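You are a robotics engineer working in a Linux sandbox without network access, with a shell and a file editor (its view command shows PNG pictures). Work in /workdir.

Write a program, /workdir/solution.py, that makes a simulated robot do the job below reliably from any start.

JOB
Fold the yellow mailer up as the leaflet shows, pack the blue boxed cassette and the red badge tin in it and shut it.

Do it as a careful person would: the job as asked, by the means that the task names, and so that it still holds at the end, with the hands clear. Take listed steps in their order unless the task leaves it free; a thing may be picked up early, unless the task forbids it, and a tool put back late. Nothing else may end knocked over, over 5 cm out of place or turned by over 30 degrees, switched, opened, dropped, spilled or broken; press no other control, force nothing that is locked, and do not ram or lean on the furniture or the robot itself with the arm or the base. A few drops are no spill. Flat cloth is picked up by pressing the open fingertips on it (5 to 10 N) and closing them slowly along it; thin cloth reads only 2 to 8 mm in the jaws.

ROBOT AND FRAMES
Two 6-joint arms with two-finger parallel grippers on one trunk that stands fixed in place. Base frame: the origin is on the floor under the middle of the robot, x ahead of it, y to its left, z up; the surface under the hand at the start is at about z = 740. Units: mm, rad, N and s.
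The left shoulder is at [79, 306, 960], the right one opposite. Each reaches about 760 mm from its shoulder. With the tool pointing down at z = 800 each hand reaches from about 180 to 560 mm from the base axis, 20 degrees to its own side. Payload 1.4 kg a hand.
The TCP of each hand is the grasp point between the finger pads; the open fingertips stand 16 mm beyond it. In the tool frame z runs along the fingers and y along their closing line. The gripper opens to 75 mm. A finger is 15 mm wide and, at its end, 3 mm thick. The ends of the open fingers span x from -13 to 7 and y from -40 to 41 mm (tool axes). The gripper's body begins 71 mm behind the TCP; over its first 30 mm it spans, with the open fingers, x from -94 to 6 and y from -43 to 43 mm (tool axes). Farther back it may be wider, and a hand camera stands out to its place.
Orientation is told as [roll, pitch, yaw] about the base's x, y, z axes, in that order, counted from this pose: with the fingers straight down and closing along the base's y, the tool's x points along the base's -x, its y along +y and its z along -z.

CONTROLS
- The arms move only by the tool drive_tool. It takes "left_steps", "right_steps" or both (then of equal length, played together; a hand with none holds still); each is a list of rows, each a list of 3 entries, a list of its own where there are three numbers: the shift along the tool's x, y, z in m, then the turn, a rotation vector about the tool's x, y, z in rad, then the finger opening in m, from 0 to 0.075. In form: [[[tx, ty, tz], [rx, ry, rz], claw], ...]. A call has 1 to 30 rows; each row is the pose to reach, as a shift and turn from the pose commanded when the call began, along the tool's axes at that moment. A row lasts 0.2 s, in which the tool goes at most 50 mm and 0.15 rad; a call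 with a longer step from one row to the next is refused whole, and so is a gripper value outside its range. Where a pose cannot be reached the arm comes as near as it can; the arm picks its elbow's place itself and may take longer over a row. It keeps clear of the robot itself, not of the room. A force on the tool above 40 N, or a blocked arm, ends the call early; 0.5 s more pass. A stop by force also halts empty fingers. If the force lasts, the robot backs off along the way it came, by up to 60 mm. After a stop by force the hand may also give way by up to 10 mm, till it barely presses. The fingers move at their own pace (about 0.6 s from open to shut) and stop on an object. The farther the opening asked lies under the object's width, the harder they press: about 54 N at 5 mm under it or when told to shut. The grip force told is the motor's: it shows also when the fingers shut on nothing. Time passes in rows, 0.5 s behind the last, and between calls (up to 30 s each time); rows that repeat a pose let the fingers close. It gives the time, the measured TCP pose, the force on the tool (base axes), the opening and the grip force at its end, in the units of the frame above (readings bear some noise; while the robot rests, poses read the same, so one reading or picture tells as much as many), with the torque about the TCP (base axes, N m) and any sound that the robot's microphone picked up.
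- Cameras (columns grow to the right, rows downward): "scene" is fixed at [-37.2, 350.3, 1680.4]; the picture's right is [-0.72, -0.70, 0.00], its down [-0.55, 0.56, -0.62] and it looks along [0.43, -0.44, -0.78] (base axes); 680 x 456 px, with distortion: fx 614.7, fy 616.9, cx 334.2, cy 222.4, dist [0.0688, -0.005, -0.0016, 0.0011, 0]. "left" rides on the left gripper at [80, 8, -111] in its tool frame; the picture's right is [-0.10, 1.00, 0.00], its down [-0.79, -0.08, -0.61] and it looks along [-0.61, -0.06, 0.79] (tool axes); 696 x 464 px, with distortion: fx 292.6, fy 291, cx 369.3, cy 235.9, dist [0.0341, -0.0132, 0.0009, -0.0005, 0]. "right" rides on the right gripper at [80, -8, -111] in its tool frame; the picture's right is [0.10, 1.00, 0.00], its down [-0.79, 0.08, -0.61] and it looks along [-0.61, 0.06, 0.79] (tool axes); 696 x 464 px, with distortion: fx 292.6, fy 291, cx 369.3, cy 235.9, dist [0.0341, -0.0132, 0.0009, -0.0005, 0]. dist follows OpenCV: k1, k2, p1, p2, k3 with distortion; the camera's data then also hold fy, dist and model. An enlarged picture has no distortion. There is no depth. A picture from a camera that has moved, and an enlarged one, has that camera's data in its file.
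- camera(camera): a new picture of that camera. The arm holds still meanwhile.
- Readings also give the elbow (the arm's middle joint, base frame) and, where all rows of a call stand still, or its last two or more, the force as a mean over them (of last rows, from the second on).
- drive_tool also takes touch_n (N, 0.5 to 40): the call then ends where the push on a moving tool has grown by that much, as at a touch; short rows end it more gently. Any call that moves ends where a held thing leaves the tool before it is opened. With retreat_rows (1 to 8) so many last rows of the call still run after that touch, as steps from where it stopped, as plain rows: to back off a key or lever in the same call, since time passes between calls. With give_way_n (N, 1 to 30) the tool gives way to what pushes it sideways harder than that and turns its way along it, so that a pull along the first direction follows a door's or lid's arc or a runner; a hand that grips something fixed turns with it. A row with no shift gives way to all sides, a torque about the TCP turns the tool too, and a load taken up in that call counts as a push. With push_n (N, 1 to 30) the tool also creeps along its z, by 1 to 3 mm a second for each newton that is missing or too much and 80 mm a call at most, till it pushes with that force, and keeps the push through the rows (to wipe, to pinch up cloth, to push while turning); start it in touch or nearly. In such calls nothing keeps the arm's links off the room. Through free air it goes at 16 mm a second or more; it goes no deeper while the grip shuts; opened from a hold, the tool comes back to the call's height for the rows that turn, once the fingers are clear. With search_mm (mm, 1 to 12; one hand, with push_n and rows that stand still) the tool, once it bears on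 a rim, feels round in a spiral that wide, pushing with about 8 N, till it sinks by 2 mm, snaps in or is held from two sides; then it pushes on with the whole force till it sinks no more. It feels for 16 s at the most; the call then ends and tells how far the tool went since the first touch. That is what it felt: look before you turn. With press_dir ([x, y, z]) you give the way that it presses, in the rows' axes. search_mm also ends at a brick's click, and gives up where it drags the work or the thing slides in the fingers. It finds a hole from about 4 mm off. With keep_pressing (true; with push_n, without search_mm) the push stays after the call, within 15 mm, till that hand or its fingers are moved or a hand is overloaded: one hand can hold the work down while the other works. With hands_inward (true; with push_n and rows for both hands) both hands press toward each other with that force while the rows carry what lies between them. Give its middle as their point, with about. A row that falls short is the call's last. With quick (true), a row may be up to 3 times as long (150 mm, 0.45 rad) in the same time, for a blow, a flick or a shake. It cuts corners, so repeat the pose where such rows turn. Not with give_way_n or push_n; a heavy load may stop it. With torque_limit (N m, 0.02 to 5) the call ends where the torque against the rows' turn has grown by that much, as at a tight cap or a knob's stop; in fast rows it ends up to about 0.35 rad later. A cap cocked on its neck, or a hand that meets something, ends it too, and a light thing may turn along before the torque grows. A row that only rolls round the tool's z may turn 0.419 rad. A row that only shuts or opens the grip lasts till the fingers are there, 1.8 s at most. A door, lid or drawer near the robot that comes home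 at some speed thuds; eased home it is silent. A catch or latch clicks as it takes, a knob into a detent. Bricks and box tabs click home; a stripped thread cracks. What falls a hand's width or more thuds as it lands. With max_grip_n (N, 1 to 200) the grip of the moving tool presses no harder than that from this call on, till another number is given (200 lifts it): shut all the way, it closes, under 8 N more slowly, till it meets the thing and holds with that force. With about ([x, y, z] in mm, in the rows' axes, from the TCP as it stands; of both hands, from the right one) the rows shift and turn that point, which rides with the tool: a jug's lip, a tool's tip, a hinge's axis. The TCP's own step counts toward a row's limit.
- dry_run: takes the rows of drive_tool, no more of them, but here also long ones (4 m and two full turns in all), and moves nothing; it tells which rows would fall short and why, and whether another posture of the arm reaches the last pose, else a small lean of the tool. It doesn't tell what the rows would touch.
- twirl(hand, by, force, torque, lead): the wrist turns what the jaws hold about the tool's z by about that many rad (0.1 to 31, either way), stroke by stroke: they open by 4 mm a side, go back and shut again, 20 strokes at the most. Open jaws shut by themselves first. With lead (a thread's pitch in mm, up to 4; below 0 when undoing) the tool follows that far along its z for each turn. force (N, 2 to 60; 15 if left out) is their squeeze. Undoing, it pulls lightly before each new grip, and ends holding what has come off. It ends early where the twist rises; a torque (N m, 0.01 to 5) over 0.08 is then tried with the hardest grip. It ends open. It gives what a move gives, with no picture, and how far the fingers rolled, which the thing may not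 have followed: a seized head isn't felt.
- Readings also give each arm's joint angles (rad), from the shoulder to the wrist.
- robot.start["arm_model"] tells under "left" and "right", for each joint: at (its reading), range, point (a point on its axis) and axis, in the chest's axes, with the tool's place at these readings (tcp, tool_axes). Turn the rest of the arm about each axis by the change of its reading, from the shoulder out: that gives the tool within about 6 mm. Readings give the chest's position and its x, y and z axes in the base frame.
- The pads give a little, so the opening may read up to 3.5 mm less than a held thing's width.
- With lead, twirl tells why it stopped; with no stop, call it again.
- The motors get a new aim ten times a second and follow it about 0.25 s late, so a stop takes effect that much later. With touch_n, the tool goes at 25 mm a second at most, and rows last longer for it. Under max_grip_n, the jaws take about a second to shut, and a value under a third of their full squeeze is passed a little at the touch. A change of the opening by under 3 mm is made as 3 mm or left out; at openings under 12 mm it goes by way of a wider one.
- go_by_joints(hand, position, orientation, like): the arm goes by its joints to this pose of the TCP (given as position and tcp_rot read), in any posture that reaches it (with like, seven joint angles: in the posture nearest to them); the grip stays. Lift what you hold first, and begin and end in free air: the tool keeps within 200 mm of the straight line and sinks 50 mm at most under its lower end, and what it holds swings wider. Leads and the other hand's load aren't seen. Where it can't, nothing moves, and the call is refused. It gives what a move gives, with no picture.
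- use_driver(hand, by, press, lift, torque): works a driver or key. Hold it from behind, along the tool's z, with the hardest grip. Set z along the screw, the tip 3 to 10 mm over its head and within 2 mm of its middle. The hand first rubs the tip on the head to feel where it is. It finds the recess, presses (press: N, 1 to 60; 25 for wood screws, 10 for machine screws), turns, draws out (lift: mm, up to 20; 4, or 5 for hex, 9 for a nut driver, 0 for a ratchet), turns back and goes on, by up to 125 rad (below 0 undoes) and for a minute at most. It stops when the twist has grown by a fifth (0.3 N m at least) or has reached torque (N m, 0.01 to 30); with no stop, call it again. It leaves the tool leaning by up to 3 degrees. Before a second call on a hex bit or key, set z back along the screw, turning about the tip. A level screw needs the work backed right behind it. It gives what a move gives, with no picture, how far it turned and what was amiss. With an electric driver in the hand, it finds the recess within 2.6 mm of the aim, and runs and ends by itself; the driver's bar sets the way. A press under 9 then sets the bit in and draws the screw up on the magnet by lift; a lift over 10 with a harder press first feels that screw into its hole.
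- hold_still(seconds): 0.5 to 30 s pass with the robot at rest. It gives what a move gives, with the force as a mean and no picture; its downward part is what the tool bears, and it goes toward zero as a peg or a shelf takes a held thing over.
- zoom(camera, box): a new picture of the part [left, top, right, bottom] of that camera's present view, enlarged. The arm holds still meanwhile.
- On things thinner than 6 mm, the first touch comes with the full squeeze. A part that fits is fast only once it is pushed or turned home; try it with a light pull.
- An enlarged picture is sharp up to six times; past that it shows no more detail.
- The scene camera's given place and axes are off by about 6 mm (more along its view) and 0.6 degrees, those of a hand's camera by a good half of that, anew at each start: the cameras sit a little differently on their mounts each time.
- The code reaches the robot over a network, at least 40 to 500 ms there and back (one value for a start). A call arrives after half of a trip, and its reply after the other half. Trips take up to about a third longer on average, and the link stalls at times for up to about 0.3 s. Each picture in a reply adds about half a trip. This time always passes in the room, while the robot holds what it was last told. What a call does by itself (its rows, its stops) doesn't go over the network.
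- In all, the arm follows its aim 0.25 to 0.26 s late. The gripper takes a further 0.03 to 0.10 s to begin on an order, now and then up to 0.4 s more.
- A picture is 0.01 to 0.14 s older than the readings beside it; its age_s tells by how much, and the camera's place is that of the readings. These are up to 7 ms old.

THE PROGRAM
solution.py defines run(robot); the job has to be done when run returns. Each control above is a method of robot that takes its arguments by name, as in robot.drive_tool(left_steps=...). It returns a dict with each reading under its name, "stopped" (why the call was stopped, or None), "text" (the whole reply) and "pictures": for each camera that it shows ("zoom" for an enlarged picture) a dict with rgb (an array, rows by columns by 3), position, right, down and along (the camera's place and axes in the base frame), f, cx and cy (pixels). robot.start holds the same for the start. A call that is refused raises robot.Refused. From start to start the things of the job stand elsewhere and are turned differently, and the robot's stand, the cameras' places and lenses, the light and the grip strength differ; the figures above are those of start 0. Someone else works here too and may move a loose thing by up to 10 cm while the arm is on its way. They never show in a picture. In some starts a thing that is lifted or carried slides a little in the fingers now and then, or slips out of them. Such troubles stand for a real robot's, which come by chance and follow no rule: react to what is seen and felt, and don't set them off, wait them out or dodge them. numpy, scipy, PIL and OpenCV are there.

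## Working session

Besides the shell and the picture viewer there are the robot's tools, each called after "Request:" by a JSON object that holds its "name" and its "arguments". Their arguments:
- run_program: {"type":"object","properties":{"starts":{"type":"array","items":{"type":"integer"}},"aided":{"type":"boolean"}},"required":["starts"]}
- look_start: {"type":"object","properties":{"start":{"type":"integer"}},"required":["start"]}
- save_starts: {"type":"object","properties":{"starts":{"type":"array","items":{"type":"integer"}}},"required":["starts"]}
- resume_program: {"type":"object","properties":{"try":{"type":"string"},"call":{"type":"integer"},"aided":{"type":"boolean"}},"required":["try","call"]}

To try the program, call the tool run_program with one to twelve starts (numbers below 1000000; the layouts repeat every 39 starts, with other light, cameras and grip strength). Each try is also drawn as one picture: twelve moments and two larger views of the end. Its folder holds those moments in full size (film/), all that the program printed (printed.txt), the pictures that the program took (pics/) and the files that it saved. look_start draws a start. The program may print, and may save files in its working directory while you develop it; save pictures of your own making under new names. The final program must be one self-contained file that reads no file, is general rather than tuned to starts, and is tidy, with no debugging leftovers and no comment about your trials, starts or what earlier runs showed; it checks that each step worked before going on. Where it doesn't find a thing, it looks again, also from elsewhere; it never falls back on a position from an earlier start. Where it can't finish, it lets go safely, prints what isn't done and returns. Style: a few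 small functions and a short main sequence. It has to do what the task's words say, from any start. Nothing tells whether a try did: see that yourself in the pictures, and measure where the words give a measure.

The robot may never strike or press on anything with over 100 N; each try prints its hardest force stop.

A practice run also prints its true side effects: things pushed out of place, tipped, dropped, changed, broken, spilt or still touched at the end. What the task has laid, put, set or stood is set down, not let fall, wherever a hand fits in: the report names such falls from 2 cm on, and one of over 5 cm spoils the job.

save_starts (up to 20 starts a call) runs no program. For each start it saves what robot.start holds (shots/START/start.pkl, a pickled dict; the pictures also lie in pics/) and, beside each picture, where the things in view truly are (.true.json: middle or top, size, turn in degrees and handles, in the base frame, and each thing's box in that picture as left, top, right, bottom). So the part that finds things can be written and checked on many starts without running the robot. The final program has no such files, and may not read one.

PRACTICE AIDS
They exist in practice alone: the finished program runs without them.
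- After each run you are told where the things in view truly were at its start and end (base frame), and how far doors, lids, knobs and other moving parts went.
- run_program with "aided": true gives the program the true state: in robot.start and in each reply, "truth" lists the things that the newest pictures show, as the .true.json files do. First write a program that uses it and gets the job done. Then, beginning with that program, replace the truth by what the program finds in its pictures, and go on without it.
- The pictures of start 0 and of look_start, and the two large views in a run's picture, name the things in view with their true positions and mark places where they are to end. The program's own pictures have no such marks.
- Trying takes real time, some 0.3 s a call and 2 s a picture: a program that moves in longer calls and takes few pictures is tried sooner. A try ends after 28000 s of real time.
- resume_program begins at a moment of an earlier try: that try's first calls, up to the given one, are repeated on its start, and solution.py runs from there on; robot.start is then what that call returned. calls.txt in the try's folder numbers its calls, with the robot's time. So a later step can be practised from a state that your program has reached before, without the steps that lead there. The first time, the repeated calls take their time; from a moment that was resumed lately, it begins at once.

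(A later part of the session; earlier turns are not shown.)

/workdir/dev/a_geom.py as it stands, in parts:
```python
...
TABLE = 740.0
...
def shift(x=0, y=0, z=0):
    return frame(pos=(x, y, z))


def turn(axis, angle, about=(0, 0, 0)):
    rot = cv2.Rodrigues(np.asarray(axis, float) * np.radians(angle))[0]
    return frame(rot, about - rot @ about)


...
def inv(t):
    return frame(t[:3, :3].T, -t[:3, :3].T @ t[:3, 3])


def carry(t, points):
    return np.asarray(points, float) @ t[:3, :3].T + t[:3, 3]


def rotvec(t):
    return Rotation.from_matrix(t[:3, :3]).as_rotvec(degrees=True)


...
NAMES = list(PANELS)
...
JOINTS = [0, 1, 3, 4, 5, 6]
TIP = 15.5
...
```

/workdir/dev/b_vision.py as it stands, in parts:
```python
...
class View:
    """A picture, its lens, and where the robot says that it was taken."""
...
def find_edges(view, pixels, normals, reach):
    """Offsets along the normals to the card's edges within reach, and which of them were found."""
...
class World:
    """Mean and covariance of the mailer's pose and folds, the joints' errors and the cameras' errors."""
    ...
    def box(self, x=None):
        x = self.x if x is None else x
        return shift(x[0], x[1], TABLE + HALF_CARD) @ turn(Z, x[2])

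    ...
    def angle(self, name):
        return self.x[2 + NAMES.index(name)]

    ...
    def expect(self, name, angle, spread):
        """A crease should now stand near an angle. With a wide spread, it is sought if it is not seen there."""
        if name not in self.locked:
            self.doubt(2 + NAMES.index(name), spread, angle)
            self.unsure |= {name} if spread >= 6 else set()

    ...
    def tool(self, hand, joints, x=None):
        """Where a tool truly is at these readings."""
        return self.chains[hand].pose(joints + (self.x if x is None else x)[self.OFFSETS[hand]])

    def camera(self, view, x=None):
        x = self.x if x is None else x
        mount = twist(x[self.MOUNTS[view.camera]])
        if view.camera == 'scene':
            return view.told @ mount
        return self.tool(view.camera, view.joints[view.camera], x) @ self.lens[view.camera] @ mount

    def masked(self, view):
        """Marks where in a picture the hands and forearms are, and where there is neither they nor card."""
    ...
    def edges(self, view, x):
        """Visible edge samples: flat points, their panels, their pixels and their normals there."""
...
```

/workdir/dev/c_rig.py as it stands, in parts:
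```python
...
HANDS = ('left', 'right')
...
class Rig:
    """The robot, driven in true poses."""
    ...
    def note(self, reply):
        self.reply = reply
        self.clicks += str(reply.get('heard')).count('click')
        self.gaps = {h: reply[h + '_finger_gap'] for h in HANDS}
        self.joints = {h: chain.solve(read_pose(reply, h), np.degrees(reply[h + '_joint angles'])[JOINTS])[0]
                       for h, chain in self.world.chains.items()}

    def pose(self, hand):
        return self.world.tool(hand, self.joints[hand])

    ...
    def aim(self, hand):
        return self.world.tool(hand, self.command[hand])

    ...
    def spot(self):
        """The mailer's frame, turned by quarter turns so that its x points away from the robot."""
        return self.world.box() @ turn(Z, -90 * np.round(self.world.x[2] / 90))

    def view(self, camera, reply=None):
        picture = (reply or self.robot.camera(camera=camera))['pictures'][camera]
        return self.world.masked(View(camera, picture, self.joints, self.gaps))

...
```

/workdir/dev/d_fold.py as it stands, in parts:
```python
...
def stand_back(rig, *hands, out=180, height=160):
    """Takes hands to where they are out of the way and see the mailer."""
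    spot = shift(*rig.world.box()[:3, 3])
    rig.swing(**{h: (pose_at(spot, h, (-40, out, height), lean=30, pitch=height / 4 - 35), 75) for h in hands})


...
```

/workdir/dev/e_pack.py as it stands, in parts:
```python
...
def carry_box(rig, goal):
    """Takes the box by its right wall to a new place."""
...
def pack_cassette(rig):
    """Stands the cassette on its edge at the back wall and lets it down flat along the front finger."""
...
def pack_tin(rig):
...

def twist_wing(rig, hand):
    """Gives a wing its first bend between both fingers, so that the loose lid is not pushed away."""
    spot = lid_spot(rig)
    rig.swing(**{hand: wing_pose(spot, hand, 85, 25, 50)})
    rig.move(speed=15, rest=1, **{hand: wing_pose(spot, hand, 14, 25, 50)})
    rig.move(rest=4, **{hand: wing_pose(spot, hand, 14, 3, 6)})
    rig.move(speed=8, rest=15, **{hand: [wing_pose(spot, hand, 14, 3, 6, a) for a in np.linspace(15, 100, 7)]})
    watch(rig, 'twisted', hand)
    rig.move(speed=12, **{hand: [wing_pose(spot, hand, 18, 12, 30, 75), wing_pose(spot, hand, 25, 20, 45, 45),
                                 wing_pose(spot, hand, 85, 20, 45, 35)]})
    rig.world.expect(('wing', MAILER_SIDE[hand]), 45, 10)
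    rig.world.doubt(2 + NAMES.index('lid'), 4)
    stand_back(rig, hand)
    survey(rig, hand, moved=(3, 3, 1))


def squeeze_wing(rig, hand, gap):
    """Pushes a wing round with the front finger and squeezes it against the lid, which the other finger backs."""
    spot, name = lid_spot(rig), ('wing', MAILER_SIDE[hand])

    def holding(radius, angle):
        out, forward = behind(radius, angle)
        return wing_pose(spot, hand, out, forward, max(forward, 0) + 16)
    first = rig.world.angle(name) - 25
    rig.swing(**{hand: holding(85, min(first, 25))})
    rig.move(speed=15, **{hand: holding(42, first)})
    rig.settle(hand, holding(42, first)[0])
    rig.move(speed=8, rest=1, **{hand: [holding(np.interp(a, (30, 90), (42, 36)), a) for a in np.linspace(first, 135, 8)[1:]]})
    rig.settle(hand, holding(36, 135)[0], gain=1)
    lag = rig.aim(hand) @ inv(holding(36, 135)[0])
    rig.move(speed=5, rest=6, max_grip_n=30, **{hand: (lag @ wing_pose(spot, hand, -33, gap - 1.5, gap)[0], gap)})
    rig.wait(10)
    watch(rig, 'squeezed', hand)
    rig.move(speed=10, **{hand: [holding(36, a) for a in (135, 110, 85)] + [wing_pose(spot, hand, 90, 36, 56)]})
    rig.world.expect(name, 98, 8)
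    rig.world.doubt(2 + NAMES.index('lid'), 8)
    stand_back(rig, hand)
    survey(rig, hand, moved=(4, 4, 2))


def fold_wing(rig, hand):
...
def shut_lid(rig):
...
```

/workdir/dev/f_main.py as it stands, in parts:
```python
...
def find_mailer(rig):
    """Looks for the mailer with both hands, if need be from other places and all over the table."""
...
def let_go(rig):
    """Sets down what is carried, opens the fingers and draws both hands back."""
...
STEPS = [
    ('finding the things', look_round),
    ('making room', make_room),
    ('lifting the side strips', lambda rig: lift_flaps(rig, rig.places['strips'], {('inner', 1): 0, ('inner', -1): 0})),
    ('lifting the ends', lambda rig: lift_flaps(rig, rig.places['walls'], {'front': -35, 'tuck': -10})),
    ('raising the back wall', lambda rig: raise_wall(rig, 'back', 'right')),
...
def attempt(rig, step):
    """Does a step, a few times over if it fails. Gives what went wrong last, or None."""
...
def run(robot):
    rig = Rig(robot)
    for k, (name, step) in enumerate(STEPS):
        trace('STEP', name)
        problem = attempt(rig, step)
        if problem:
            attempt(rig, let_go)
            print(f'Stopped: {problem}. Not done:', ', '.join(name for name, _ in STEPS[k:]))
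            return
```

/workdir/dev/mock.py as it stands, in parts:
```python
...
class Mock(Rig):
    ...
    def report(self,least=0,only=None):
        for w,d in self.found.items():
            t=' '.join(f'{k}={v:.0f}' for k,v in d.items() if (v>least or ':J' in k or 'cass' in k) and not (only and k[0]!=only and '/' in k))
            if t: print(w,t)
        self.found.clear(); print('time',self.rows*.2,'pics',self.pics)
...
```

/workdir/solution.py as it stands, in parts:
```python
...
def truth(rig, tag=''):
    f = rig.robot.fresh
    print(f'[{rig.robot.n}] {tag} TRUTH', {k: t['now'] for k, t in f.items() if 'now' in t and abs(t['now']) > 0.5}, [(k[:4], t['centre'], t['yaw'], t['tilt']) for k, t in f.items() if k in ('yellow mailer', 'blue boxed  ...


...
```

```bash
cd /workdir; cat dev/dbg.py; cat dev/mock.py; cat lg; cat /tmp/t1.py; cat /tmp/t5.py; cat /tmp/ev.py
```

```text
def overlay(world, view, scale=1):
    im = np.clip(view.rgb, 0, 255)
    im = (255 * (im / 255) ** 0.8).astype(np.uint8)
    if scale != 1: im = cv2.resize(im, None, fx=scale, fy=scale, interpolation=cv2.INTER_CUBIC)
    mask = view.mask
    _, _, pixels, across = world.edges(view, world.x)
    if len(pixels):
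        off, hit = find_edges(view, pixels, across, np.full(len(pixels), 3.0))
        for p, o, h in zip(pixels, off, hit):
            cv2.circle(im, tuple(np.round((p + .5) * scale - .5).astype(int)), 1, (0, 0, 255) if h and abs(o) < 1.8 else (255, 0, 0), -1)
    cs, _ = cv2.findContours(mask, cv2.RETR_LIST, cv2.CHAIN_APPROX_SIMPLE)
    cv2.drawContours(im, [(c * scale).astype(np.int32) for c in cs], -1, (0, 160, 0), 1)
    return im[..., ::-1]


import pickle, copy
np.set_printoptions(suppress=True, precision=1, linewidth=220)
TRUTH = {}


def short(n):
    return n if isinstance(n, str) else n[0] + ('R' if n[1] > 0 else 'L')


class Spy:
    """Wraps the robot in development: numbers calls, keeps the truth."""
    def __init__(self, robot):
        self._r = robot; self.start = robot.start; self.n = 0; self.Refused = robot.Refused; self.keep(robot.start)
    def keep(self, r):
        if r.get('pictures') or self.n == 0:
            self.fresh = {t['name'].replace('yellow mailer ', ''): t for t in r.get('truth', [])}
            TRUTH.update(self.fresh)
    def __getattr__(self, name):
        def call(**kw):
            if RIG: record(RIG[0], self.n)
            self.n += 1
            r = getattr(self._r, name)(**kw)
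            self.keep(r)
            odd = [l for l in r['text'].split('\n') if not l.startswith(('t:', 'left_', 'right_', 'chest', 'left joints', 'right joints', 'taken', 'stop')) and 'f, cx and cy' not in l]
            if odd or r['stopped']: print(f'   [{self.n}] {name}:', r['stopped'], '|', ' / '.join(odd)[:300])
            return r
        return call


def state(rig, tag=''):
    W = rig.world; s = f'[{rig.robot.n}] {tag}'
    for h in HANDS:
        B = inv(W.box())
        s += f' | {h[0]} tip {carry(B @ rig.pose(h), (1.5, 0, TIP))} aim {carry(B @ rig.aim(h), (1.5, 0, TIP))} dr {apart(rig.pose(h), rig.aim(h))[1]:.1f} F {B[:3,:3] @ rig.reply[h + "_ft_force"]} g {rig.gaps[h]}'
    print(s)


def truth(rig, tag=''):
    f = rig.robot.fresh
    print(f'[{rig.robot.n}] {tag} TRUTH', {k: t['now'] for k, t in f.items() if 'now' in t and abs(t['now']) > 0.5}, [(k[:4], t['centre'], t['yaw'], t['tilt']) for k, t in f.items() if k in ('yellow mailer', 'blue boxed cassette', 'red badge tin')])


def snap(rig, tag, cams=('scene',)):
    vs = [rig.view(c) for c in cams]
    truth(rig, tag)
    return vs


def save_state(rig, name):
    pickle.dump(({k: v for k, v in rig.world.__dict__.items() if k != 'chains'}, rig.command, rig.opening, rig.robot.n), open(name, 'wb'))


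import builtins
_LOG = open('log.txt', 'a') if __name__ != '__main__' else None
def print(*a, **k):
    builtins.print(*a, **k, file=_LOG, flush=True)

_view_init, _fit = View.__init__, World.fit
def _vi(self, camera, picture, joints, gaps):
    _view_init(self, camera, picture, joints, gaps); self.args = (camera, picture, joints, gaps)
View.__init__ = _vi
FITS = [0]
def _f(self, views, *a, **k):
    before = copy.deepcopy(self)
    out = _fit(self, views, *a, **k)
    if _LOG:
        FITS[0] += 1
        pickle.dump((before.__dict__ | {'chains': None}, [v.args for v in views], self.x, dict(TRUTH)), open(f'fit{FITS[0]:03d}.pkl', 'wb'))
        ims = [cv2.copyMakeBorder(i := overlay(self, v), 0, max(0, 464 - i.shape[0]), 0, 0, 0)[:464] for v in views]
        cv2.imwrite(f'fit{FITS[0]:03d}.jpg', np.hstack(ims))
    return out
World.fit = _f


_play = Rig.play
MOVES = []
def _p(self, tracks, **o):
    out = _play(self, tracks, **o)
    if _LOG:
        with open('moves.pkl', 'ab') as f:
            pickle.dump(dict(n=self.robot.n, out=out, opts=o, command=dict(self.command), joints=dict(self.joints), raw={k: v for k, v in self.reply.items() if k not in ('pictures', 'truth')}, moved=list(tracks)), f)
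    return out
Rig.play = _p


RIG = []
def record(rig, n):
    with open('states.pkl', 'ab') as f:
        pickle.dump((n, {k: v for k, v in rig.world.__dict__.items() if k != 'chains'}, {k: v for k, v in rig.__dict__.items() if k not in ('robot', 'world', 'reply')}), f)


def begin(robot):
    spy = Spy(robot)
    pickle.dump(robot.start, open('start.pkl', 'wb'))
    rig = Rig(spy); RIG.append(rig)
    return rig


def states_of(run):
    out = {}
    with open(f'/workdir/runs/{run}/states.pkl', 'rb') as f:
        while True:
            try: n, w, r = pickle.load(f)
            except EOFError: return out
            out[n] = w, r


def resumed(robot, *cands):
    q = np.concatenate([np.degrees(robot.start[h + '_joint angles'])[JOINTS] for h in HANDS])
    def d(c):
        j = states_of(c[0])[c[1]][1]['joints']
        return abs(np.concatenate([j[h] for h in HANDS]) - q).sum()
    c = min(cands, key=d)
    print('resumed', c, d(c))
    return restore(robot, *c[:2]), c


def restore(robot, run, call):
    import shutil
    start = pickle.load(open(f'/workdir/runs/{run}/start.pkl', 'rb'))
    pickle.dump(start, open('start.pkl', 'wb'))
    spy = Spy(robot); now = spy.start; spy.start = start; spy.n = call
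    rig = Rig(spy)
    ss = states_of(run); w, r = ss[call]
    rig.world.__dict__.update(w); rig.__dict__.update(r); rig.reply = now
    if call - 1 in ss and not now['stopped']:
        rig.command, rig.opening = ss[call - 1][1]['command'], ss[call - 1][1]['opening']
    RIG.append(rig)
    return rig


TNAME = {'front': 'front wall', 'back': 'back wall', 'lid': 'lid', 'tuck': 'tuck flap'}
for _s, _w in ((1, 'right'), (-1, 'left')):
    TNAME.update({('front ear', _s): _w + ' front ear', ('back ear', _s): _w + ' back ear', ('wing', _s): _w + ' lid wing',
                  ('outer', _s): _w + ' outer wall', ('top', _s): _w + ' wall top', ('inner', _s): _w + ' inner wall'})
OVERRIDE = [True]
_look = Rig.look
def _l(self, *cams, **kw):
    seen = {}
    views = []
    for c in cams:
        views.append(self.view(c)); seen.update(self.robot.fresh)
    W = self.world
    out = W.locate(views, **kw)
    s = f'[{self.robot.n}] fit{FITS[0]} {"".join(c[0] for c in cams)} found {np.sum(list(out.values()), 0) if out else 0} box {W.x[:3]}'
    m = seen.get('yellow mailer')
    if m:
        e = W.x[:3] - (*m['centre'][:2], m['yaw']); e[2] = (e[2] + 180) % 360 - 180
        s += f' err {e} tilt {m["tilt"]}'
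        if OVERRIDE[0] and (abs(e) > (14, 14, 5)).any():
            W.x[:3] -= e; s += ' OVERRIDE'
    for n in NAMES[1:]:
        t = seen.get(TNAME[n])
        if t and (abs(t['now']) > 1.5 or abs(W.angle(n)) > 1.5):
            s += f' {short(n)} {W.angle(n):.0f}/{t["now"]:.0f}'
            if OVERRIDE[0] and abs(W.angle(n) - t['now']) > 4:
                W.expect(n, t['now'], 1); s += '!'
    print(s)
    return out
Rig.look = _l


def watch(rig, tag, hand, cam=None):
    B = inv(rig.spot()); g = rig.gaps[hand] / 2
    rig.robot.camera(camera=cam or hand)
    f = rig.robot.fresh
    print(f'[{rig.robot.n}]', tag, hand[0], 'tips', carry(B @ rig.pose(hand), [(1.5, -g, TIP), (1.5, g, TIP)]).ravel().round(), 'aim-pose', (carry(B @ rig.aim(hand), (0, 0, TIP)) - carry(B @ rig.pose(hand), (0, 0, TIP))).round(),
          'F', np.round(rig.reply[hand + '_ft_force']), 'gap', rig.gaps[hand], ' '.join(f'{short(n)}={f[TNAME[n]]["now"]:.0f}' for n in NAMES[1:] if TNAME[n] in f and abs(f[TNAME[n]]['now']) > 1.5 and (abs(f[TNAME[n]]['now'] - 90) > 4 or n[0] == 'wing' or n in ('lid', 'tuck') or rig.world.angle(('outer', -1)) < 45)),
          [(k[:4], t['centre'], t['yaw'], t['tilt']) for k, t in f.items() if k in ('yellow mailer', 'blue boxed cassette', 'red badge tin')])
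"""offline: perfect robot, reports reach and clearance per calling function"""
import inspect, collections
from scipy.spatial import ConvexHull
exec(open('/workdir/dev/off.py').read())
import os
for f in ('d_fold','e_pack'):
    if os.path.exists(f'/workdir/dev/{f}.py'): exec(open(f'/workdir/dev/{f}.py').read())
def watch(*a,**k): pass
def grid(outline):
    lo,hi=outline.min(0),outline.max(0)
    g=np.stack(np.meshgrid(np.arange(lo[0],hi[0],6),np.arange(lo[1],hi[1],6)),-1).reshape(-1,2)
    g=g[[cv2.pointPolygonTest(outline.astype(np.float32),tuple(p),False)>=0 for p in g]]
    return np.c_[g,0*g[:,0]]
CLOUD={n:np.r_[grid(PANELS[n][3]),EDGE_POINTS[EDGE_OWNER==k]] for k,n in enumerate(NAMES)}
PIECES=['finger','finger','body','wrist','camera','stalk']
EQ=[ConvexHull(p).equations for p in hand_hulls(0)]
def surface(p):
    w=np.random.RandomState(0).dirichlet(np.ones(len(p))*.15,150); return np.r_[p,w@p]
def depth(tool,gap,pts):
    q=carry(inv(tool),pts); out=[]
    for k,e in enumerate(EQ):
        qq=q-(0,(gap/2,-gap/2,0,0,0,0)[k],0)
        out.append(-(qq@e[:,:3].T+e[:,3]).max(1).min())
    return out
def nm(n): return n if isinstance(n,str) else n[0]+'LR'[n[1]>0]
def arms_near(W,js):
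    def links(h):
        ch=W.chains[h]; L=ch.links(js[h]); P=[carry(t,p) for t,p in zip(L,ch.points)]; T=L[-1]@ch.tool
        return {'fore':np.linspace(P[2],P[3],8),'hand':np.r_[np.linspace(P[3],P[4],3),np.linspace(P[4],carry(T,(-44,0,-90)),4)]}
    A,B=links('left'),links('right')
    return [(np.linalg.norm(A[a][:,None]-B[b][None],axis=2).min(),a,b) for a in A for b in B]
class Mock(Rig):
    def __init__(self,start,box,stand=None):
        self.world=World(start); self.note(start); self.command=dict(self.joints); self.opening={h:75. for h in HANDS}
        self.world.x[:3]=box; self.found=collections.OrderedDict(); self.rows=0; self.pics=0; self.hit=True; self.carrying=False; self.places={}
        self.obst={} if stand is None else {'cassette':np.array([(stand[0]+a,stand[1]+b,818) for a in (-9,9) for b in range(-55,56,5)]),'stand':np.array([(stand[0]+a,stand[1]+b,760) for a in range(-35,36,10) for b in range(-65,66,10)])}
    def where(self):
        st=[f for f in inspect.stack(0) if f.filename=='<string>' and f.function not in ('where','move','swing','play','settle','press','<lambda>','<dictcomp>','<module>','set_crease')]
        return '<'.join(f'{f.function}:{f.lineno}' for f in st[:2])
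    def put(self,w,k,v): d=self.found.setdefault(w,{}); d[k]=min(d.get(k,1e9),v) if k[:4]=='ARMS' else max(d.get(k,-1e9),v)
    def play(self,tracks,**o):
        w=self.where(); W=self.world
        obst={nm(n):carry(t,CLOUD[n]) for n,t in W.panels().items() if n!='base'}|self.obst
        n=len(next(iter(tracks.values()))); self.rows+=n+2.5*np.ceil(n/30)+2
        for i in range(n):
            for h,t in tracks.items():
                d,a=apart(W.chains[h].pose(self.command[h]),W.chains[h].pose(t[i][0]))
                if d>50 or a>8.5: self.put(w,'STEP',max(d,a))
                self.command[h],self.opening[h]=t[i]
            self.joints=dict(self.command); self.gaps=dict(self.opening)
            if i%3==0:
                for d,a,b in arms_near(W,self.joints):
                    if d<(150 if 'fore' in (a,b) else 125): self.put(w,f'ARMS {a}-{b}',d)
            for h in tracks:
                ch=W.chains[h]; q=self.joints[h]; m=np.minimum(q-ch.limits[0],ch.limits[1]-q)
                if m.min()<8: self.put(w,f'{h[0]}:J{JOINTS[m.argmin()]+1}',-m.min())
                if q[2]>self.ELBOW[1] or q[2]<self.ELBOW[0]: self.put(w,f'{h[0]}:elbow',q[2])
                if not self.hit: continue
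                T=self.pose(h); g=self.gaps[h]
                for k,p in enumerate(hand_hulls(g)):
                    z=carry(T,p[4:] if k<2 else p)[:,2].min()-TABLE
                    if z<8: self.put(w,f'{h[0]}:{PIECES[k]}/table',-z)
                for k,p in enumerate(hand_hulls(g)):
                    q=carry(T,surface(p)); q=q[(q[:,2]<905)&(q[:,2]>790)&(abs(q[:,1])<470)]
                    if len(q) and q[:,0].min()<185: self.put(w,f'{h[0]}:{PIECES[k]}/shelf',185-q[:,0].min())
                O=OTHER[h]; other={'hand':np.concatenate([carry(self.pose(O),surface(p)) for p in hand_hulls(self.gaps[O])])} if np.linalg.norm(T[:3,3]-self.pose(O)[:3,3])<330 else {}
                for name,pts in (obst|other).items():
                    for k,d in enumerate(depth(T,g,pts)):
                        if d>(-10 if name in('hand','cassette','stand') else -3): self.put(w,f'{h[0]}:{PIECES[k]}/{name}',d)
    ELBOW=(-1e9,1e9)
    def wait(self,t): self.rows+=5*t
    def rebase(self,h): self.rows+=6
    def look(self,*c):
        self.pics+=len(c); W=self.world
        if W.angle('front ear' and ('front ear',-1))>50 and W.angle(('outer',1))<5 and not hasattr(self,'sag'):
            self.sag=1; W.expect('back',73,1); W.expect('lid',-25,1); W.expect('front',76,1)
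        return {}
    def report(self,least=0,only=None):
        for w,d in self.found.items():
            t=' '.join(f'{k}={v:.0f}' for k,v in d.items() if (v>least or ':J' in k or 'cass' in k) and not (only and k[0]!=only and '/' in k))
            if t: print(w,t)
        self.found.clear(); print('time',self.rows*.2,'pics',self.pics)
World.touched=lambda *a: None

def seek(rig,name):
    hand=PICKER[name]; x,y=rig.places[name][:2,3]
    rig.swing(**{hand: (raised(hand, pose_at(shift(max(x - 25, 300), y, TABLE), hand, (0, 0, 0)), 135), 75)})
    return 'upright',rig.places[name]
_grasp=grasp
def grasp(*a): _grasp(*a); return True
#!/bin/bash
# newest log(s): lg [run glob] [width]
d=${1:-$(ls -d runs/* | tail -n 1)}
[ -d "$d" ] || d=$(ls -d runs/$1* | tail -n 1)
echo $d; cut -c1-${2:-330} $d/log.txt
exec(open('/workdir/dev/mock.py').read())
import sys
L={0:((363,-133,-58),(447,196),(370,-445)),1:((380,-99,-87),(346,243),(313,-359)),7:((464,51,-108),(552,429),(472,-216)),6:((462,-41,-73),(520,282),(484,-416)),13:((407,22,-157),(438,248),(407,-373)),17:((438,22,37),(420,410),(420,-220)),12:((349,81,-126),(390,349),(408,-276))}
for k in map(int,sys.argv[1:]):
    box,stand,tin=L[k]
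    r=Mock(load(k),box,stand); print('=====',k)
    ahead = max(375, min(box[0], tin[0]) - 25); middle, last = min(-110, stand[1] - 375), min(-55, stand[1] - 405)
    try:
        stand_back(r,*HANDS); park_tin(r,tin,min(middle - 300, last - 280))
        prepare(r,ahead,stand[1]); raise_walls(r)
        turn_box(r,lying(ahead,last,-90))
        fold_sides(r)
    except Failed as e: print('FAILED',e)
    for w in list(r.found):
        if w.startswith(('bend_ear','roll_side','turn_box')): r.found[w]={a:b for a,b in r.found[w].items() if not any(t in a for t in ('ear','inner','wing','lid','front','back'))}
    r.report(4)
exec(open('/workdir/dev/mock.py').read())
for stand,tin,last in (((346,243),(313,-442),-162),((552,429),(472,-410),-55)):
    r=Mock(load(1),(390,last,-90)); W=r.world; r.sag=1
    for n in NAMES[1:]: W.expect(n,{'lid':-25,'tuck':22}.get(n,0 if n[0]=='wing' else 90),1)
    r.places={'cassette':shift(*stand,TABLE),'tin':shift(*tin,TABLE)}
    try:
        stand_back(r,*HANDS); hold_wall(r,'right'); carry_box(r,lying(374,0,-90))
        pack_cassette(r); pack_tin(r); fold_wings(r)
        if 'shut_lid' in globals(): shut_lid(r)
    except Failed as e: print('FAILED',e)
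    r.report(0)
exec(open('/workdir/dev/off.py').read())
import glob,re,time,os
src=open('/workdir/dev/dbg.py').read(); exec(src[:src.index('import pickle, copy')]); exec(src[src.index('TNAME = {'):src.index('OVERRIDE = [')]); exec(src[src.index('def short'):src.index('class Spy')])
def cases():
    out=[]
    for log in sorted(glob.glob('/workdir/runs/0*/log.txt')):
        run=log.split('/')[-2]
        if int(run[:3])<27: continue
        last=0
        for l in open(log):
            m=re.match(r'\[(\d+)\] fit(\d+) \w+ found (0|\[)',l)
            if m:
                k=int(m[2])
                if 'tilt' in l and int(re.search(r'tilt (\d+)',l)[1])>4: continue
                prev=k-1 if (m[3]=='0') else k
                if os.path.exists(f'/workdir/runs/{run}/fit{prev:03d}.pkl'): out.append((run,prev,'!' in l or 'OVERRIDE' in l,l))
    return out
def one(run,k,l,save=None):
    W,vs,T=fitdata(run,k); prior=W.x.copy()
    W.seen=pickle.load(open(f'/workdir/runs/{run}/fit{k-1:03d}.pkl','rb'))[2][3:19] if k>1 else prior[3:19].copy()
    for n in ('inner','outer','top'):
        for sd in (1,-1):
            i=2+NAMES.index((n,sd))
            if abs(prior[i]-W.seen[i-3])>30: W.doubt(i,6)
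    for n in NAMES[1:]:
        i=2+NAMES.index(n)
        if abs(prior[i]-W.seen[i-3])>30: W.doubt(i,6)
        if n[0]=='front ear' or n[0]=='back ear' or n in ('front','back','lid','tuck'):
            if abs(prior[3:5]).max()>40 and prior[10]<45: W.doubt(i,4 if abs(prior[i])>3 or abs(prior[3:5]).min()<40 else 10)
    t=time.process_time(); ok=W.locate(vs); t=time.process_time()-t
    s=f'{run[:3]}_{run[9:]}:{k} {int(ok)} {W.shares} {t:.1f}s'; bad=not ok
    for n in NAMES[1:]:
        m=re.search(r' '+short(n)+r' -?\d+/(-?\d+)',l.replace('front ear','front_ear').replace('back ear','back_ear')) if 'ear' not in short(n) else re.search(r' '+short(n)+r' -?\d+/(-?\d+)',l)
        tr=float(m[1]) if m else (0 if abs(T.get(TNAME[n],{'now':9})['now'])<2 and abs(prior[2+NAMES.index(n)])<2 else None)
        if tr is not None and abs(W.angle(n)-tr)>6: s+=f' {short(n)} {prior[2+NAMES.index(n)]:.0f}>{W.angle(n):.0f}/{tr:.0f}'; bad=True
    if save: cv2.imwrite(save,np.hstack([overlay(W,v) for v in vs]))
    return bad,s,t,W
if __name__=='__main__':
    for a in sys.argv[2:]: exec(a)
    C=cases(); mode=sys.argv[1]
    C=[c for c in C if c[2]] if mode=='hard' else [c for c in C if not c[2]][::3]
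    nb=0; tt=0; sh=[]
    for run,k,h,l in C:
        bad,s,t,W=one(run,k,l); nb+=bad; tt+=t; sh.append(W.shares[0]/100)
        if bad: print(s,flush=True)
    print(mode,len(C),'bad',nb,'time',tt/len(C),'share',np.percentile(sh,[0,10,50,90])*100)
```

```bash
cd /workdir; df -h . /tmp | cat; du -sh runs; ls runs | tail -3; ls runs/055*/ | head -50; cat dev/off.py; nproc; free -g
```

```text
Filesystem      Size  Used Avail Use% Mounted on
/dev/vda        252G  3.3G   78G   4% /
/dev/vda        252G  3.3G   78G   4% /
1.7G	runs
053_start1
054_start1
055_start1
calls.txt
film
film.png
fit001.jpg
fit001.pkl
fit002.jpg
fit002.pkl
fit003.jpg
fit003.pkl
log.txt
moves.pkl
pics
printed.txt
solution.py
start.pkl
states.pkl
"""offline helpers: exec the dev modules, load a start"""
import pickle, sys
for f in ('a_geom','b_vision','c_rig'):
    exec(open(f'/workdir/dev/{f}.py').read())
np.set_printoptions(suppress=True, precision=1, linewidth=220)
def load(k): return pickle.load(open(f'/workdir/shots/{k}/start.pkl','rb'))
def lean_dir(x=0, y=0): return unit((np.tan(np.radians(x)), np.tan(np.radians(y)), -1))
def moves(run):
    out=[]
    with open(f'/workdir/runs/{run}/moves.pkl','rb') as f:
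        while True:
            try: out.append(pickle.load(f))
            except EOFError: return out
def jacobian(ch,q):
    links=ch.links(q); now=links[-1]@ch.tool
    axes=np.array([t[:3,:3]@a for t,a in zip(links,ch.axes)])
    arms=now[:3,3]-np.array([carry(t,p) for t,p in zip(links,ch.points)])
    return np.hstack([np.cross(axes,arms)/1000,axes]).T
def states(run):
    out={}
    with open(f'/workdir/runs/{run}/states.pkl','rb') as f:
        while True:
            try: n,w,r=pickle.load(f); out[n]=(w,r)
            except EOFError: return out
def world(run,n):
    W=World(pickle.load(open(f'/workdir/runs/{run}/start.pkl','rb'))); W.__dict__.update(states(run)[n][0]); return W
def show(run,calls,hand=None,local=False):
    for m in moves(run):
        if m['n'] in calls:
            W=world(run,m['n']-1)
            B=inv(W.box()@turn(Z,-90*np.round(W.x[2]/90))) if local else shift(z=-740)
            for h in ([hand] if hand else m['moved']):
                P=B@W.tool(h,m['joints'][h]); A=B@W.tool(h,m['command'][h]); g=m['raw'][h+'_finger_gap']/2
                print(m['n'],h[0],'tips',carry(P,[(1.5,-g,TIP),(1.5,g,TIP)]).ravel(),'aim-pose',carry(A,(0,0,TIP))-carry(P,(0,0,TIP)),rotvec(A@inv(P)),'F',np.array(m['raw'][h+'_ft_force']),'T',(np.array(m['raw'][h+'_ft_torque'])*100).round(),m['out'] or '')
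def fitdata(run,k):
    d,args,x,truth=pickle.load(open(f'/workdir/runs/{run}/fit{k:03d}.pkl','rb'))
    W=World(pickle.load(open(f'/workdir/runs/{run}/start.pkl','rb'))); ch=W.chains; W.__dict__.update(d); W.chains=ch
    return W,[View(*a) for a in args],truth
2
               total        used        free      shared  buff/cache   available
Mem:               3           0           3           0           0           3
Swap:              0           0           0
```

```bash
cd /workdir; ls runs/055*/pics | head; ls runs/055*/pics | wc -l; tail -5 runs/055*/calls.txt | cut -c1-250; cat runs/055*/log.txt | cut -c1-200 | head -20
```

```text
592_right.json
592_right.png
597_left.json
597_left.png
602_left.json
602_left.png
604_left.json
604_left.png
606_left.json
606_left.png
62
589 1077.5 s drive_tool
590 1077.7 s camera
591 1078.1 s camera
592 1099.5 s hold_still
593 1099.7 s camera
resumed ('049_start1', 523) 0.4013495221715324
[525] fit1 r found [242 325] box [379.2  -2.3 -88.3] err [-7.8  8.7  1.7] tilt 0 lid -26/-27 wingR 99/101 outerR 90/90 topR 90/90 innerR 90/89 front earL 90/90 back earL 90/90 wingL 88/88 outerL 90/90
[530] fit2 l found [232 323] box [375.2  -5.5 -89.1] err [-8.8  5.5  0.9] tilt 0 front 89/90 back 89/90 lid -27/-27 back earR 90/90 wingR 97/101 outerR 90/90 topR 90/90 innerR 90/89 back earL 90/90 wi
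   backer [ 57.9 -30.   17.5] [-0.1  0.6  1.9] [7.3, 0.9, -2.3]
[535] track l tips [114. -18. 211. 134. -39. 232.] aim-pose [-4. -0. -2.] F [ 7. -6.  4.] gap 35.8 lid=-29 tuck=29 wingR=101 [('yell', [383.0, -11.0, 741.0], -91.0, 0), ('blue', [400.0, -2.0, 751.0], 
   backer [ 57.8 -29.6  17.7] [-0.1  1.   3.7] [1.9, -0.5, -3.8]
[537] track l tips [100. -18. 210. 120. -40. 231.] aim-pose [-6.  0. -6.] F [ 6. -5.  5.] gap 35.8 lid=-29 tuck=43 wingR=101 [('yell', [383.0, -11.0, 741.0], -91.0, 0), ('blue', [400.0, -2.0, 751.0], 
   backer [ 58.2 -29.2  19.2] [-0.3  1.   4.3] [5.9, 0.2, -4.4]
[539] track l tips [ 89. -19. 203. 108. -40. 224.] aim-pose [-8.  1. -9.] F [ 6. -5.  5.] gap 35.8 lid=-31 tuck=61 wingR=101 [('yell', [383.0, -11.0, 741.0], -91.0, 0), ('blue', [400.0, -2.0, 751.0], 
   backer [ 57.7 -29.3  20.3] [-0.2  1.2  4. ] [7.6, 0.7, -5.8]
[541] track l tips [ 74. -18. 188.  94. -40. 209.] aim-pose [-6.  1. -6.] F [ 5. -6.  5.] gap 35.8 lid=-31 tuck=85 wingR=101 wingL=88 [('yell', [383.0, -11.0, 742.0], -91.0, 0), ('blue', [400.0, -2.0,
   backer [ 57.4 -28.5  20.3] [0.2 0.6 3.7] [5.0, 0.0, -4.8]
[543] track l tips [ 67. -18. 177.  87. -40. 198.] aim-pose [-5.  1. -4.] F [ 6. -6.  4.] gap 35.8 lid=-30 tuck=99 wingR=101 wingL=88 [('yell', [383.0, -11.0, 741.0], -91.0, 0), ('blue', [400.0, -2.0,
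   backer [ 57.4 -28.4  20.4] [0.6 0.4 4. ] [4.8, -0.2, -3.4]
[545] track l tips [ 57. -17. 178.  84. -39. 202.] aim-pose [-6.  0. -8.] F [-1.  2.  2.] gap 42.6 lid=-24 tuck=97 wingR=101 wingL=88 [('yell', [383.0, -11.0, 741.0], -91.0, 0), ('blue', [400.0, -2.0,
   backer [ 58.5 -23.5  30.4] [0.2 0.6 3.9] [7.9, -0.4, -4.0]
[547] track l tips [ 45. -17. 172.  79. -39. 199.] aim-pose [-6. -0. -8.] F [-2.  4.  2.] gap 48.3 lid=-18 tuck=101 wingR=101 wingL=88 [('yell', [383.0, -11.0, 741.0], -91.0, 0), ('blue', [400.0, -2.0
   backer [ 58.6 -18.7  39.4] [-0.3  1.2  4.1] [9.9, -0.3, -4.5]
[549] track l tips [ 35. -17. 166.  77. -37. 195.] aim-pose [-7. -1. -8.] F [-5.  8.  1.] gap 55.0 lid=-13 tuck=106 wingR=101 wingL=88 [('yell', [383.0, -11.0, 741.0], -91.0, 0), ('blue', [400.0, -2.0
   backer [ 57.9 -12.6  47.7] [-0.1  0.8  4.3] [5.9, -0.4, -3.3]
```

```bash
cd /workdir; cp dev/dbg.py bak/dbg_old.py
cat > dev/dbg.py <<'EOF'


# ================================================================ development only
import pickle, copy, builtins, traceback, time
np.set_printoptions(suppress=True, precision=1, linewidth=220)
TRUTH, RIG, COUNT = {}, [], [0]
_LOG = open('log.txt', 'a') if __name__ != '__main__' else None
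THINGS = ('yellow mailer', 'blue boxed cassette', 'red badge tin')
TNAME = {'front': 'front wall', 'back': 'back wall', 'lid': 'lid', 'tuck': 'tuck flap'}
for _s, _w in ((1, 'right'), (-1, 'left')):
    TNAME.update({('front ear', _s): _w + ' front ear', ('back ear', _s): _w + ' back ear', ('wing', _s): _w + ' lid wing',
                  ('outer', _s): _w + ' outer wall', ('top', _s): _w + ' wall top', ('inner', _s): _w + ' inner wall'})


def log(*a):
    builtins.print(*a, file=_LOG, flush=True)


def print(*a):
    builtins.print(*a); log(*a)


def short(n):
    return n if isinstance(n, str) else {'front ear': 'fe', 'back ear': 'be'}.get(n[0], n[0][:3]) + ('R' if n[1] > 0 else 'L')


def overlay(world, view, scale=1):
    im = np.clip(view.rgb, 0, 255)
    im = (255 * (im / 255) ** 0.8).astype(np.uint8)
    if scale != 1: im = cv2.resize(im, None, fx=scale, fy=scale, interpolation=cv2.INTER_CUBIC)
    if not hasattr(view, 'pose'): view.pose = world.camera(view)
    _, _, pixels, across = world.edges(view, world.x)
    if len(pixels):
        off, hit = find_edges(view, pixels, across, np.full(len(pixels), 3.0))
        for p, o, h in zip(pixels, off, hit):
            cv2.circle(im, tuple(np.round((p + .5) * scale - .5).astype(int)), 1, (0, 0, 255) if h and abs(o) < 1.8 else (255, 0, 0), -1)
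    cs, _ = cv2.findContours(view.mask, cv2.RETR_LIST, cv2.CHAIN_APPROX_SIMPLE)
    cv2.drawContours(im, [(c * scale).astype(np.int32) for c in cs], -1, (0, 160, 0), 1)
    return im[..., ::-1]


def snapshot(rig):
    return ({k: v for k, v in rig.world.__dict__.items() if k != 'chains'},
            {k: v for k, v in rig.__dict__.items() if k not in ('robot', 'world', 'reply')})


def dump(name, what):
    with open(name, 'ab') as f: pickle.dump(what, f)


def loads(path):
    out = []
    with open(path, 'rb') as f:
        while True:
            try: out.append(pickle.load(f))
            except EOFError: return out


class Spy:
    def __init__(self, robot, n=0):
        self._r = robot; self.start = robot.start; self.n = n; self.Refused = robot.Refused; self.keep(robot.start)
    def keep(self, r):
        self.t = r.get('t')
        if r.get('pictures'):
            self.fresh = {t['name'].replace('yellow mailer ', ''): t for t in r.get('truth', [])}
            TRUTH.update(self.fresh)
            for p in r['pictures'].values(): p['call'], p['truth'] = self.n, self.fresh
    def __getattr__(self, name):
        def call(**kw):
            if RIG: dump('states.pkl', (self.n, *snapshot(RIG[0])))
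            self.n += 1
            try: r = getattr(self._r, name)(**kw)
            except self.Refused as e:
                log(f'   [{self.n}] {name} REFUSED', str(e)[:200]); raise
            self.keep(r)
            odd = [l for l in r['text'].split('\n') if not l.startswith(('t:', 'left_', 'right_', 'chest', 'left joints', 'right joints', 'taken', 'stop')) and 'f, cx and cy' not in l]
            odd = [l for l in odd if not any(w in l for w in ('keeps pressing', 'pushes with', 'mean force', 'averaged'))]
            if odd or r['stopped']: log(f'   [{self.n}] {name}:', r['stopped'], '|', ' / '.join(odd)[:300])
            return r
        return call


def where():
    import sys
    return ' < '.join(f'{f.name}:{f.lineno}' for f in traceback.extract_tb(sys.exc_info()[2])[::-1] if f.name not in ('<lambda>', 'call', 'attempt'))


def truly(name):
    t = TRUTH.get({'tin': THINGS[2], 'cassette': THINGS[1]}[name])
    return t and (t['centre'], t['yaw'], t['tilt'])


def trace(*a):
    rig = RIG[0]
    if a[0] == 'STEP':
        rig.step = [n for n, _ in STEPS].index(a[1])
    if a[0] in ('STEP', 'PROBLEM'):
        dump('steps.pkl', (rig.robot.n, a[0], *snapshot(rig)))
        a += (f't={rig.robot.t}',)
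    log(f'[{rig.robot.n}]', *[round(float(v), 1) if isinstance(v, float) and abs(v) > 1 else v for v in a])


_view_init = View.__init__
def _vi(self, camera, picture, joints, gaps):
    _view_init(self, camera, picture, joints, gaps); self.args = (camera, {k: v for k, v in picture.items() if k != 'rgb'}, joints, gaps)
View.__init__ = _vi


_locate = World.locate
def _loc(W, views):
    before = copy.deepcopy({k: v for k, v in W.__dict__.items() if k != 'chains'})
    t0 = time.process_time()
    ok = _locate(W, views)
    t0 = time.process_time() - t0
    if not _LOG: return ok
    n = RIG[0].robot.n
    seen = {}
    for v in views: seen.update(v.args[1].get('truth', {}))
    dump('looks.pkl', (n, before, [v.args for v in views], W.x, ok))
    ims = [cv2.copyMakeBorder(i := overlay(W, v), 0, max(0, 464 - i.shape[0]), 0, 0, 0)[:464] for v in views]
    cv2.imwrite(f'fit{n:04d}.jpg', np.hstack(ims))
    s = f'[{n}] look {"".join(v.camera[0] for v in views)} {"" if ok else "NOT FOUND "}{W.shares} {t0:.0f}s box {W.x[:3].round()}'
    m = seen.get('yellow mailer')
    if m:
        e = W.x[:3] - (*m['centre'][:2], m['yaw']); e[2] = (e[2] + 180) % 360 - 180
        s += f' err {e.round()}' + (f' TILT {m["tilt"]}' if m['tilt'] > 2 else '')
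    for k, name in enumerate(NAMES[1:]):
        t, a = seen.get(TNAME[name]), W.angle(name)
        fresh = name in before['unsure']
        if t and abs(a - t['now']) > 6: s += f' {short(name)} {a:.0f}/{t["now"]:.0f}!'
        elif t and (fresh or abs(a - before['seen'][k]) > 4): s += f' {short(name)} {a:.0f}/{t["now"]:.0f}'
        elif not t and (fresh or abs(a - before['seen'][k]) > 4): s += f' {short(name)} {a:.0f}'
    log(s)
    return ok
World.locate = _loc


_play = Rig.play
def _p(self, tracks, **o):
    out = 'raised'
    try:
        out = _play(self, tracks, **o)
    finally:
        if _LOG:
            dump('moves.pkl', dict(n=self.robot.n, out=out, opts=o, command=dict(self.command), joints=dict(self.joints), raw={k: v for k, v in self.reply.items() if k not in ('pictures', 'truth')}, moved=list(tracks)))
    return out
Rig.play = _p


def watch(rig, tag, hand, cam=None):
    if not WATCH: return
    B = inv(rig.spot()); g = rig.gaps[hand] / 2
    rig.clicks += str(rig.robot.camera(camera=cam or hand).get('heard')).count('click')
    f = rig.robot.fresh
    log(f'[{rig.robot.n}]', tag, hand[0], 'tips', carry(B @ rig.pose(hand), [(1.5, -g, TIP), (1.5, g, TIP)]).ravel().round(), 'lead', (carry(B @ rig.aim(hand), (0, 0, TIP)) - carry(B @ rig.pose(hand), (0, 0, TIP))).round(),
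        'F', np.round(rig.reply[hand + '_ft_force']), 'gap', rig.gaps[hand],
        ' '.join(f'{short(n)}={f[TNAME[n]]["now"]:.0f}' for n in NAMES[1:] if TNAME[n] in f and abs(f[TNAME[n]]['now'] - rig.world.angle(n)) > 4),
        *[(k[:3], t['centre'], t['yaw'], t['tilt']) for k, t in f.items() if k in THINGS[1:] and tag in ('grasped', 'stood')])


WATCH, RESUME, LAST = True, [], 99
_Rig, _run = Rig, run


def run(robot):
    global Rig, STEPS
    first = 0
    if RESUME:
        def d(c):
            return sum(abs(np.degrees(robot.start[h + '_joint angles'])[JOINTS] - c[1][3]['joints'][h]).sum() for h in HANDS)
        cands = [(r, s) for r, n in RESUME for s in loads(f'/workdir/runs/{r}/steps.pkl') if s[0] == n][::-1]
        name, (n, kind, w, r) = min(cands, key=d)
        start = pickle.load(open(f'/workdir/runs/{name}/start.pkl', 'rb'))
        spy = Spy(robot, n); spy.start = start
        rig = _Rig(spy); rig.world.__dict__.update(w); rig.__dict__.update(r); rig.reply = robot.start
        first = rig.step
        log('resumed', name, n, kind, round(d((name, (n, kind, w, r))), 1))
    else:
        spy = Spy(robot); start = robot.start; rig = _Rig(spy); kind = 'STEP'
    pickle.dump(start, open('start.pkl', 'wb'))
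    RIG.append(rig)
    try:
        if kind == 'PROBLEM':
            let_go(rig); find_mailer(rig)
        for k, (name, step) in list(enumerate(STEPS))[first:LAST + 1]:
            trace('STEP', name)
            problem = attempt(rig, step)
            if problem:
                attempt(rig, let_go)
                print(f'Stopped: {problem}. Not done:', name)
                return
        print('DONE', rig.robot.t)
    except Exception:
        print(traceback.format_exc())
EOF
cat > build.sh <<'EOF'
#!/bin/bash
# build.sh ['python lines']  -> development build;  build.sh final -> final build
cd /workdir
if [ "$1" = final ]; then
  cat dev/head.py dev/a_geom.py dev/b_vision.py dev/c_rig.py dev/d_fold.py dev/e_pack.py dev/f_main.py | grep -v -E '^\s*(watch\(|trace\(|self\.shares)' > solution.py
else
  (cat dev/a_geom.py dev/b_vision.py dev/c_rig.py dev/d_fold.py dev/e_pack.py dev/f_main.py dev/dbg.py; echo; echo "$1") > solution.py
fi
python3 -c "import ast;ast.parse(open('solution.py').read())"; python3 -m pyflakes solution.py 2>/dev/null | head
EOF
cat > dev/off.py <<'EOF'
"""offline helpers: exec the dev modules, load a start"""
import pickle, sys, glob, os
for f in ('a_geom','b_vision','c_rig','d_fold','e_pack','f_main'):
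    exec(compile(open(f'/workdir/dev/{f}.py').read(), f, 'exec'))
_src = open('/workdir/dev/dbg.py').read()
exec(_src[:_src.index('class Spy')].replace("open('log.txt', 'a') if __name__ != '__main__' else None", 'None').replace('def print(', 'def _print('))
def trace(*a): pass
def watch(*a, **k): pass
def truly(*a): pass
def load(k): return pickle.load(open(f'/workdir/shots/{k}/start.pkl','rb'))
def rdir(run):
    a, b = run.split(':') if ':' in run else (run, None)
    return sorted(glob.glob(f'/workdir/runs/{a}_start{b}' if b else f'/workdir/runs/{a}*'))[-1]
def moves(run): return loads(rdir(run) + '/moves.pkl')
def jacobian(ch,q):
    links=ch.links(q); now=links[-1]@ch.tool
    axes=np.array([t[:3,:3]@a for t,a in zip(links,ch.axes)])
    arms=now[:3,3]-np.array([carry(t,p) for t,p in zip(links,ch.points)])
    return np.hstack([np.cross(axes,arms)/1000,axes]).T
_ST = {}
def states(run):
    if run not in _ST: _ST[run] = {n: (w, r) for n, w, r in loads(rdir(run) + '/states.pkl')}
    return _ST[run]
def blank(run): return World(pickle.load(open(rdir(run) + '/start.pkl','rb')))
def world(run,n):
    W=blank(run); W.__dict__.update(states(run)[n][0]); return W
def show(run,calls,hand=None,local=True):
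    for m in moves(run):
        if m['n'] in calls:
            W=world(run,m['n']-1)
            B=inv(W.box()@turn(Z,-90*np.round(W.x[2]/90))) if local else shift(z=-740)
            for h in ([hand] if hand else m['moved']):
                P=B@W.tool(h,m['joints'][h]); A=B@W.tool(h,m['command'][h]); g=m['raw'][h+'_finger_gap']/2
                print(m['n'],h[0],'tips',carry(P,[(1.5,-g,TIP),(1.5,g,TIP)]).ravel().round(),'lead',(carry(A,(0,0,TIP))-carry(P,(0,0,TIP))).round(),rotvec(A@inv(P)).round(),'F',np.round(m['raw'][h+'_ft_force']),m['opts'].get('push_n',''),m['out'] or '')
def picture(run, camera, pic):
    f = f'{rdir(run)}/pics/{pic["call"]:03d}_{camera}.png'
    if not os.path.exists(f): return pickle.load(open(rdir(run) + '/start.pkl','rb'))['pictures'][camera]
    return pic | {'rgb': cv2.imread(f)[..., ::-1]}
def looks(run): return loads(rdir(run) + '/looks.pkl')
def fitdata(run, look):
    if isinstance(look, int): look = [l for l in looks(run) if l[0] == look][-1]
    n, before, args, x, ok = look
    W = blank(run); W.__dict__.update(copy.deepcopy(before)); truth = {}
    for a in args: truth.update(a[1].get('truth', {}))
    return W, [W.masked(View(c, picture(run, c, p), j, g)) for c, p, j, g in args], truth
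EOF
python3 - <<'EOF'
s=open('/workdir/dev/mock.py').read()
s=s.replace("""import os
for f in ('d_fold','e_pack'):
    if os.path.exists(f'/workdir/dev/{f}.py'): exec(open(f'/workdir/dev/{f}.py').read())
def watch(*a,**k): pass
""","")
s=s.replace("self.world=World(start); self.note(start)","self.world=World(start); self.clicks=0; self.note(start)").replace("self.carrying=False","self.carrying=None")
s=s.replace("f.filename=='<string>'","f.filename in ('c_rig','d_fold','e_pack','f_main')")
s=s.replace("self.joints=dict(self.command); self.gaps=dict(self.opening)","self.joints=dict(self.command); self.gaps={h:max(g,self.least) for h,g in self.opening.items()}; self.clicks=2")
s=s.replace("    ELBOW=(-1e9,1e9)\n","    ELBOW=(-1e9,1e9); least=0\n")
s=s.replace("        return {}\n","        return True\n    def view(self,*a): return None\n")
s=s[:s.index("_grasp=grasp")]
open('/workdir/dev/mock.py','w').write(s)
EOF
cat > /tmp/t5.py <<'EOF'
exec(open('/workdir/dev/mock.py').read())
for stand,tin,last in (((346,243),(313,-442),-162),((552,429),(472,-410),-55),((447,196),(370,-489),-209)):
    r=Mock(load(1),(390,last,-90)); W=r.world; r.sag=1
    for n in NAMES[1:]: W.expect(n,{'lid':-25,'tuck':22}.get(n,0 if n[0]=='wing' else 90),1)
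    r.places={'cassette':shift(*stand,TABLE),'tin':shift(*tin,TABLE)}
    find_thing=lambda w,v,name,h=0: (1,'flat',r.places[name] if r.places[name] is not None else W.box())
    try:
        r.least=9; stand_back(r,*HANDS); carry_box(r,shift(385,min(0,stand[1]-235),741.4)@turn(Z,-90))
        r.least=16; pack_cassette(r); r.least=49; pack_tin(r); r.least=9
        fold_wing(r,'left'); fold_wing(r,'right'); r.least=0; shut_lid(r)
    except Failed as e: print('FAILED',e)
    for w in list(r.found):
        if w.startswith(('tuck_in','track','squeeze_wing','twist_wing','shut_lid')): r.found[w]={a:b for a,b in r.found[w].items() if not any(t in a for t in ('wing','lid','tuck'))}
    r.report(3)
EOF
./build.sh; python3 /tmp/t5.py
```

```text
carry_box:94 r:finger/topR=4 r:finger/innerR=5 r:finger/topL=5 r:finger/innerL=5
is_packed:59<pack_tin:143 r:J5=-2
is_packed:62<pack_tin:143 r:J5=-6
twist_wing:166<fold_wing:210 l:J5=-4 r:J5=-4
twist_wing:169<fold_wing:210 ARMS hand-hand=115
squeeze_wing:187<fold_wing:211 l:J5=-6 r:J5=-6
squeeze_wing:196<fold_wing:211 l:J5=-4 r:J5=-4
stand_back:17<squeeze_wing:199 l:J5=-7 r:J5=-7
track:128<tuck_in:267 r:finger/back=3 ARMS hand-fore=144
let_up:53<shut_lid:283 l:finger/tuck=9 l:body/tuck=6
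time 300.40000000000003 pics 16
carry_box:94 r:finger/topR=5 r:finger/innerR=5
is_packed:59<pack_tin:143 r:J5=-2
is_packed:62<pack_tin:143 r:J5=-6
twist_wing:166<fold_wing:210 l:J5=-4 r:J5=-4
twist_wing:169<fold_wing:210 ARMS hand-hand=115
squeeze_wing:187<fold_wing:211 l:J5=-6 r:J5=-6
squeeze_wing:196<fold_wing:211 l:J5=-4 r:J5=-4
stand_back:17<squeeze_wing:199 l:J5=-7 r:J5=-7
track:128<tuck_in:267 r:finger/back=3 ARMS hand-fore=144
let_up:53<shut_lid:283 l:finger/tuck=9 l:body/tuck=6
time 302.1 pics 16
FAILED the right hand cannot reach [ 464. -209.  856.]
carry_box:94 r:finger/topR=5 r:finger/innerR=5 r:finger/front earL=5 r:finger/topL=5 r:finger/innerL=5
twist_wing:169<fold_wing:210 ARMS hand-hand=113
time 169.20000000000002 pics 9
```

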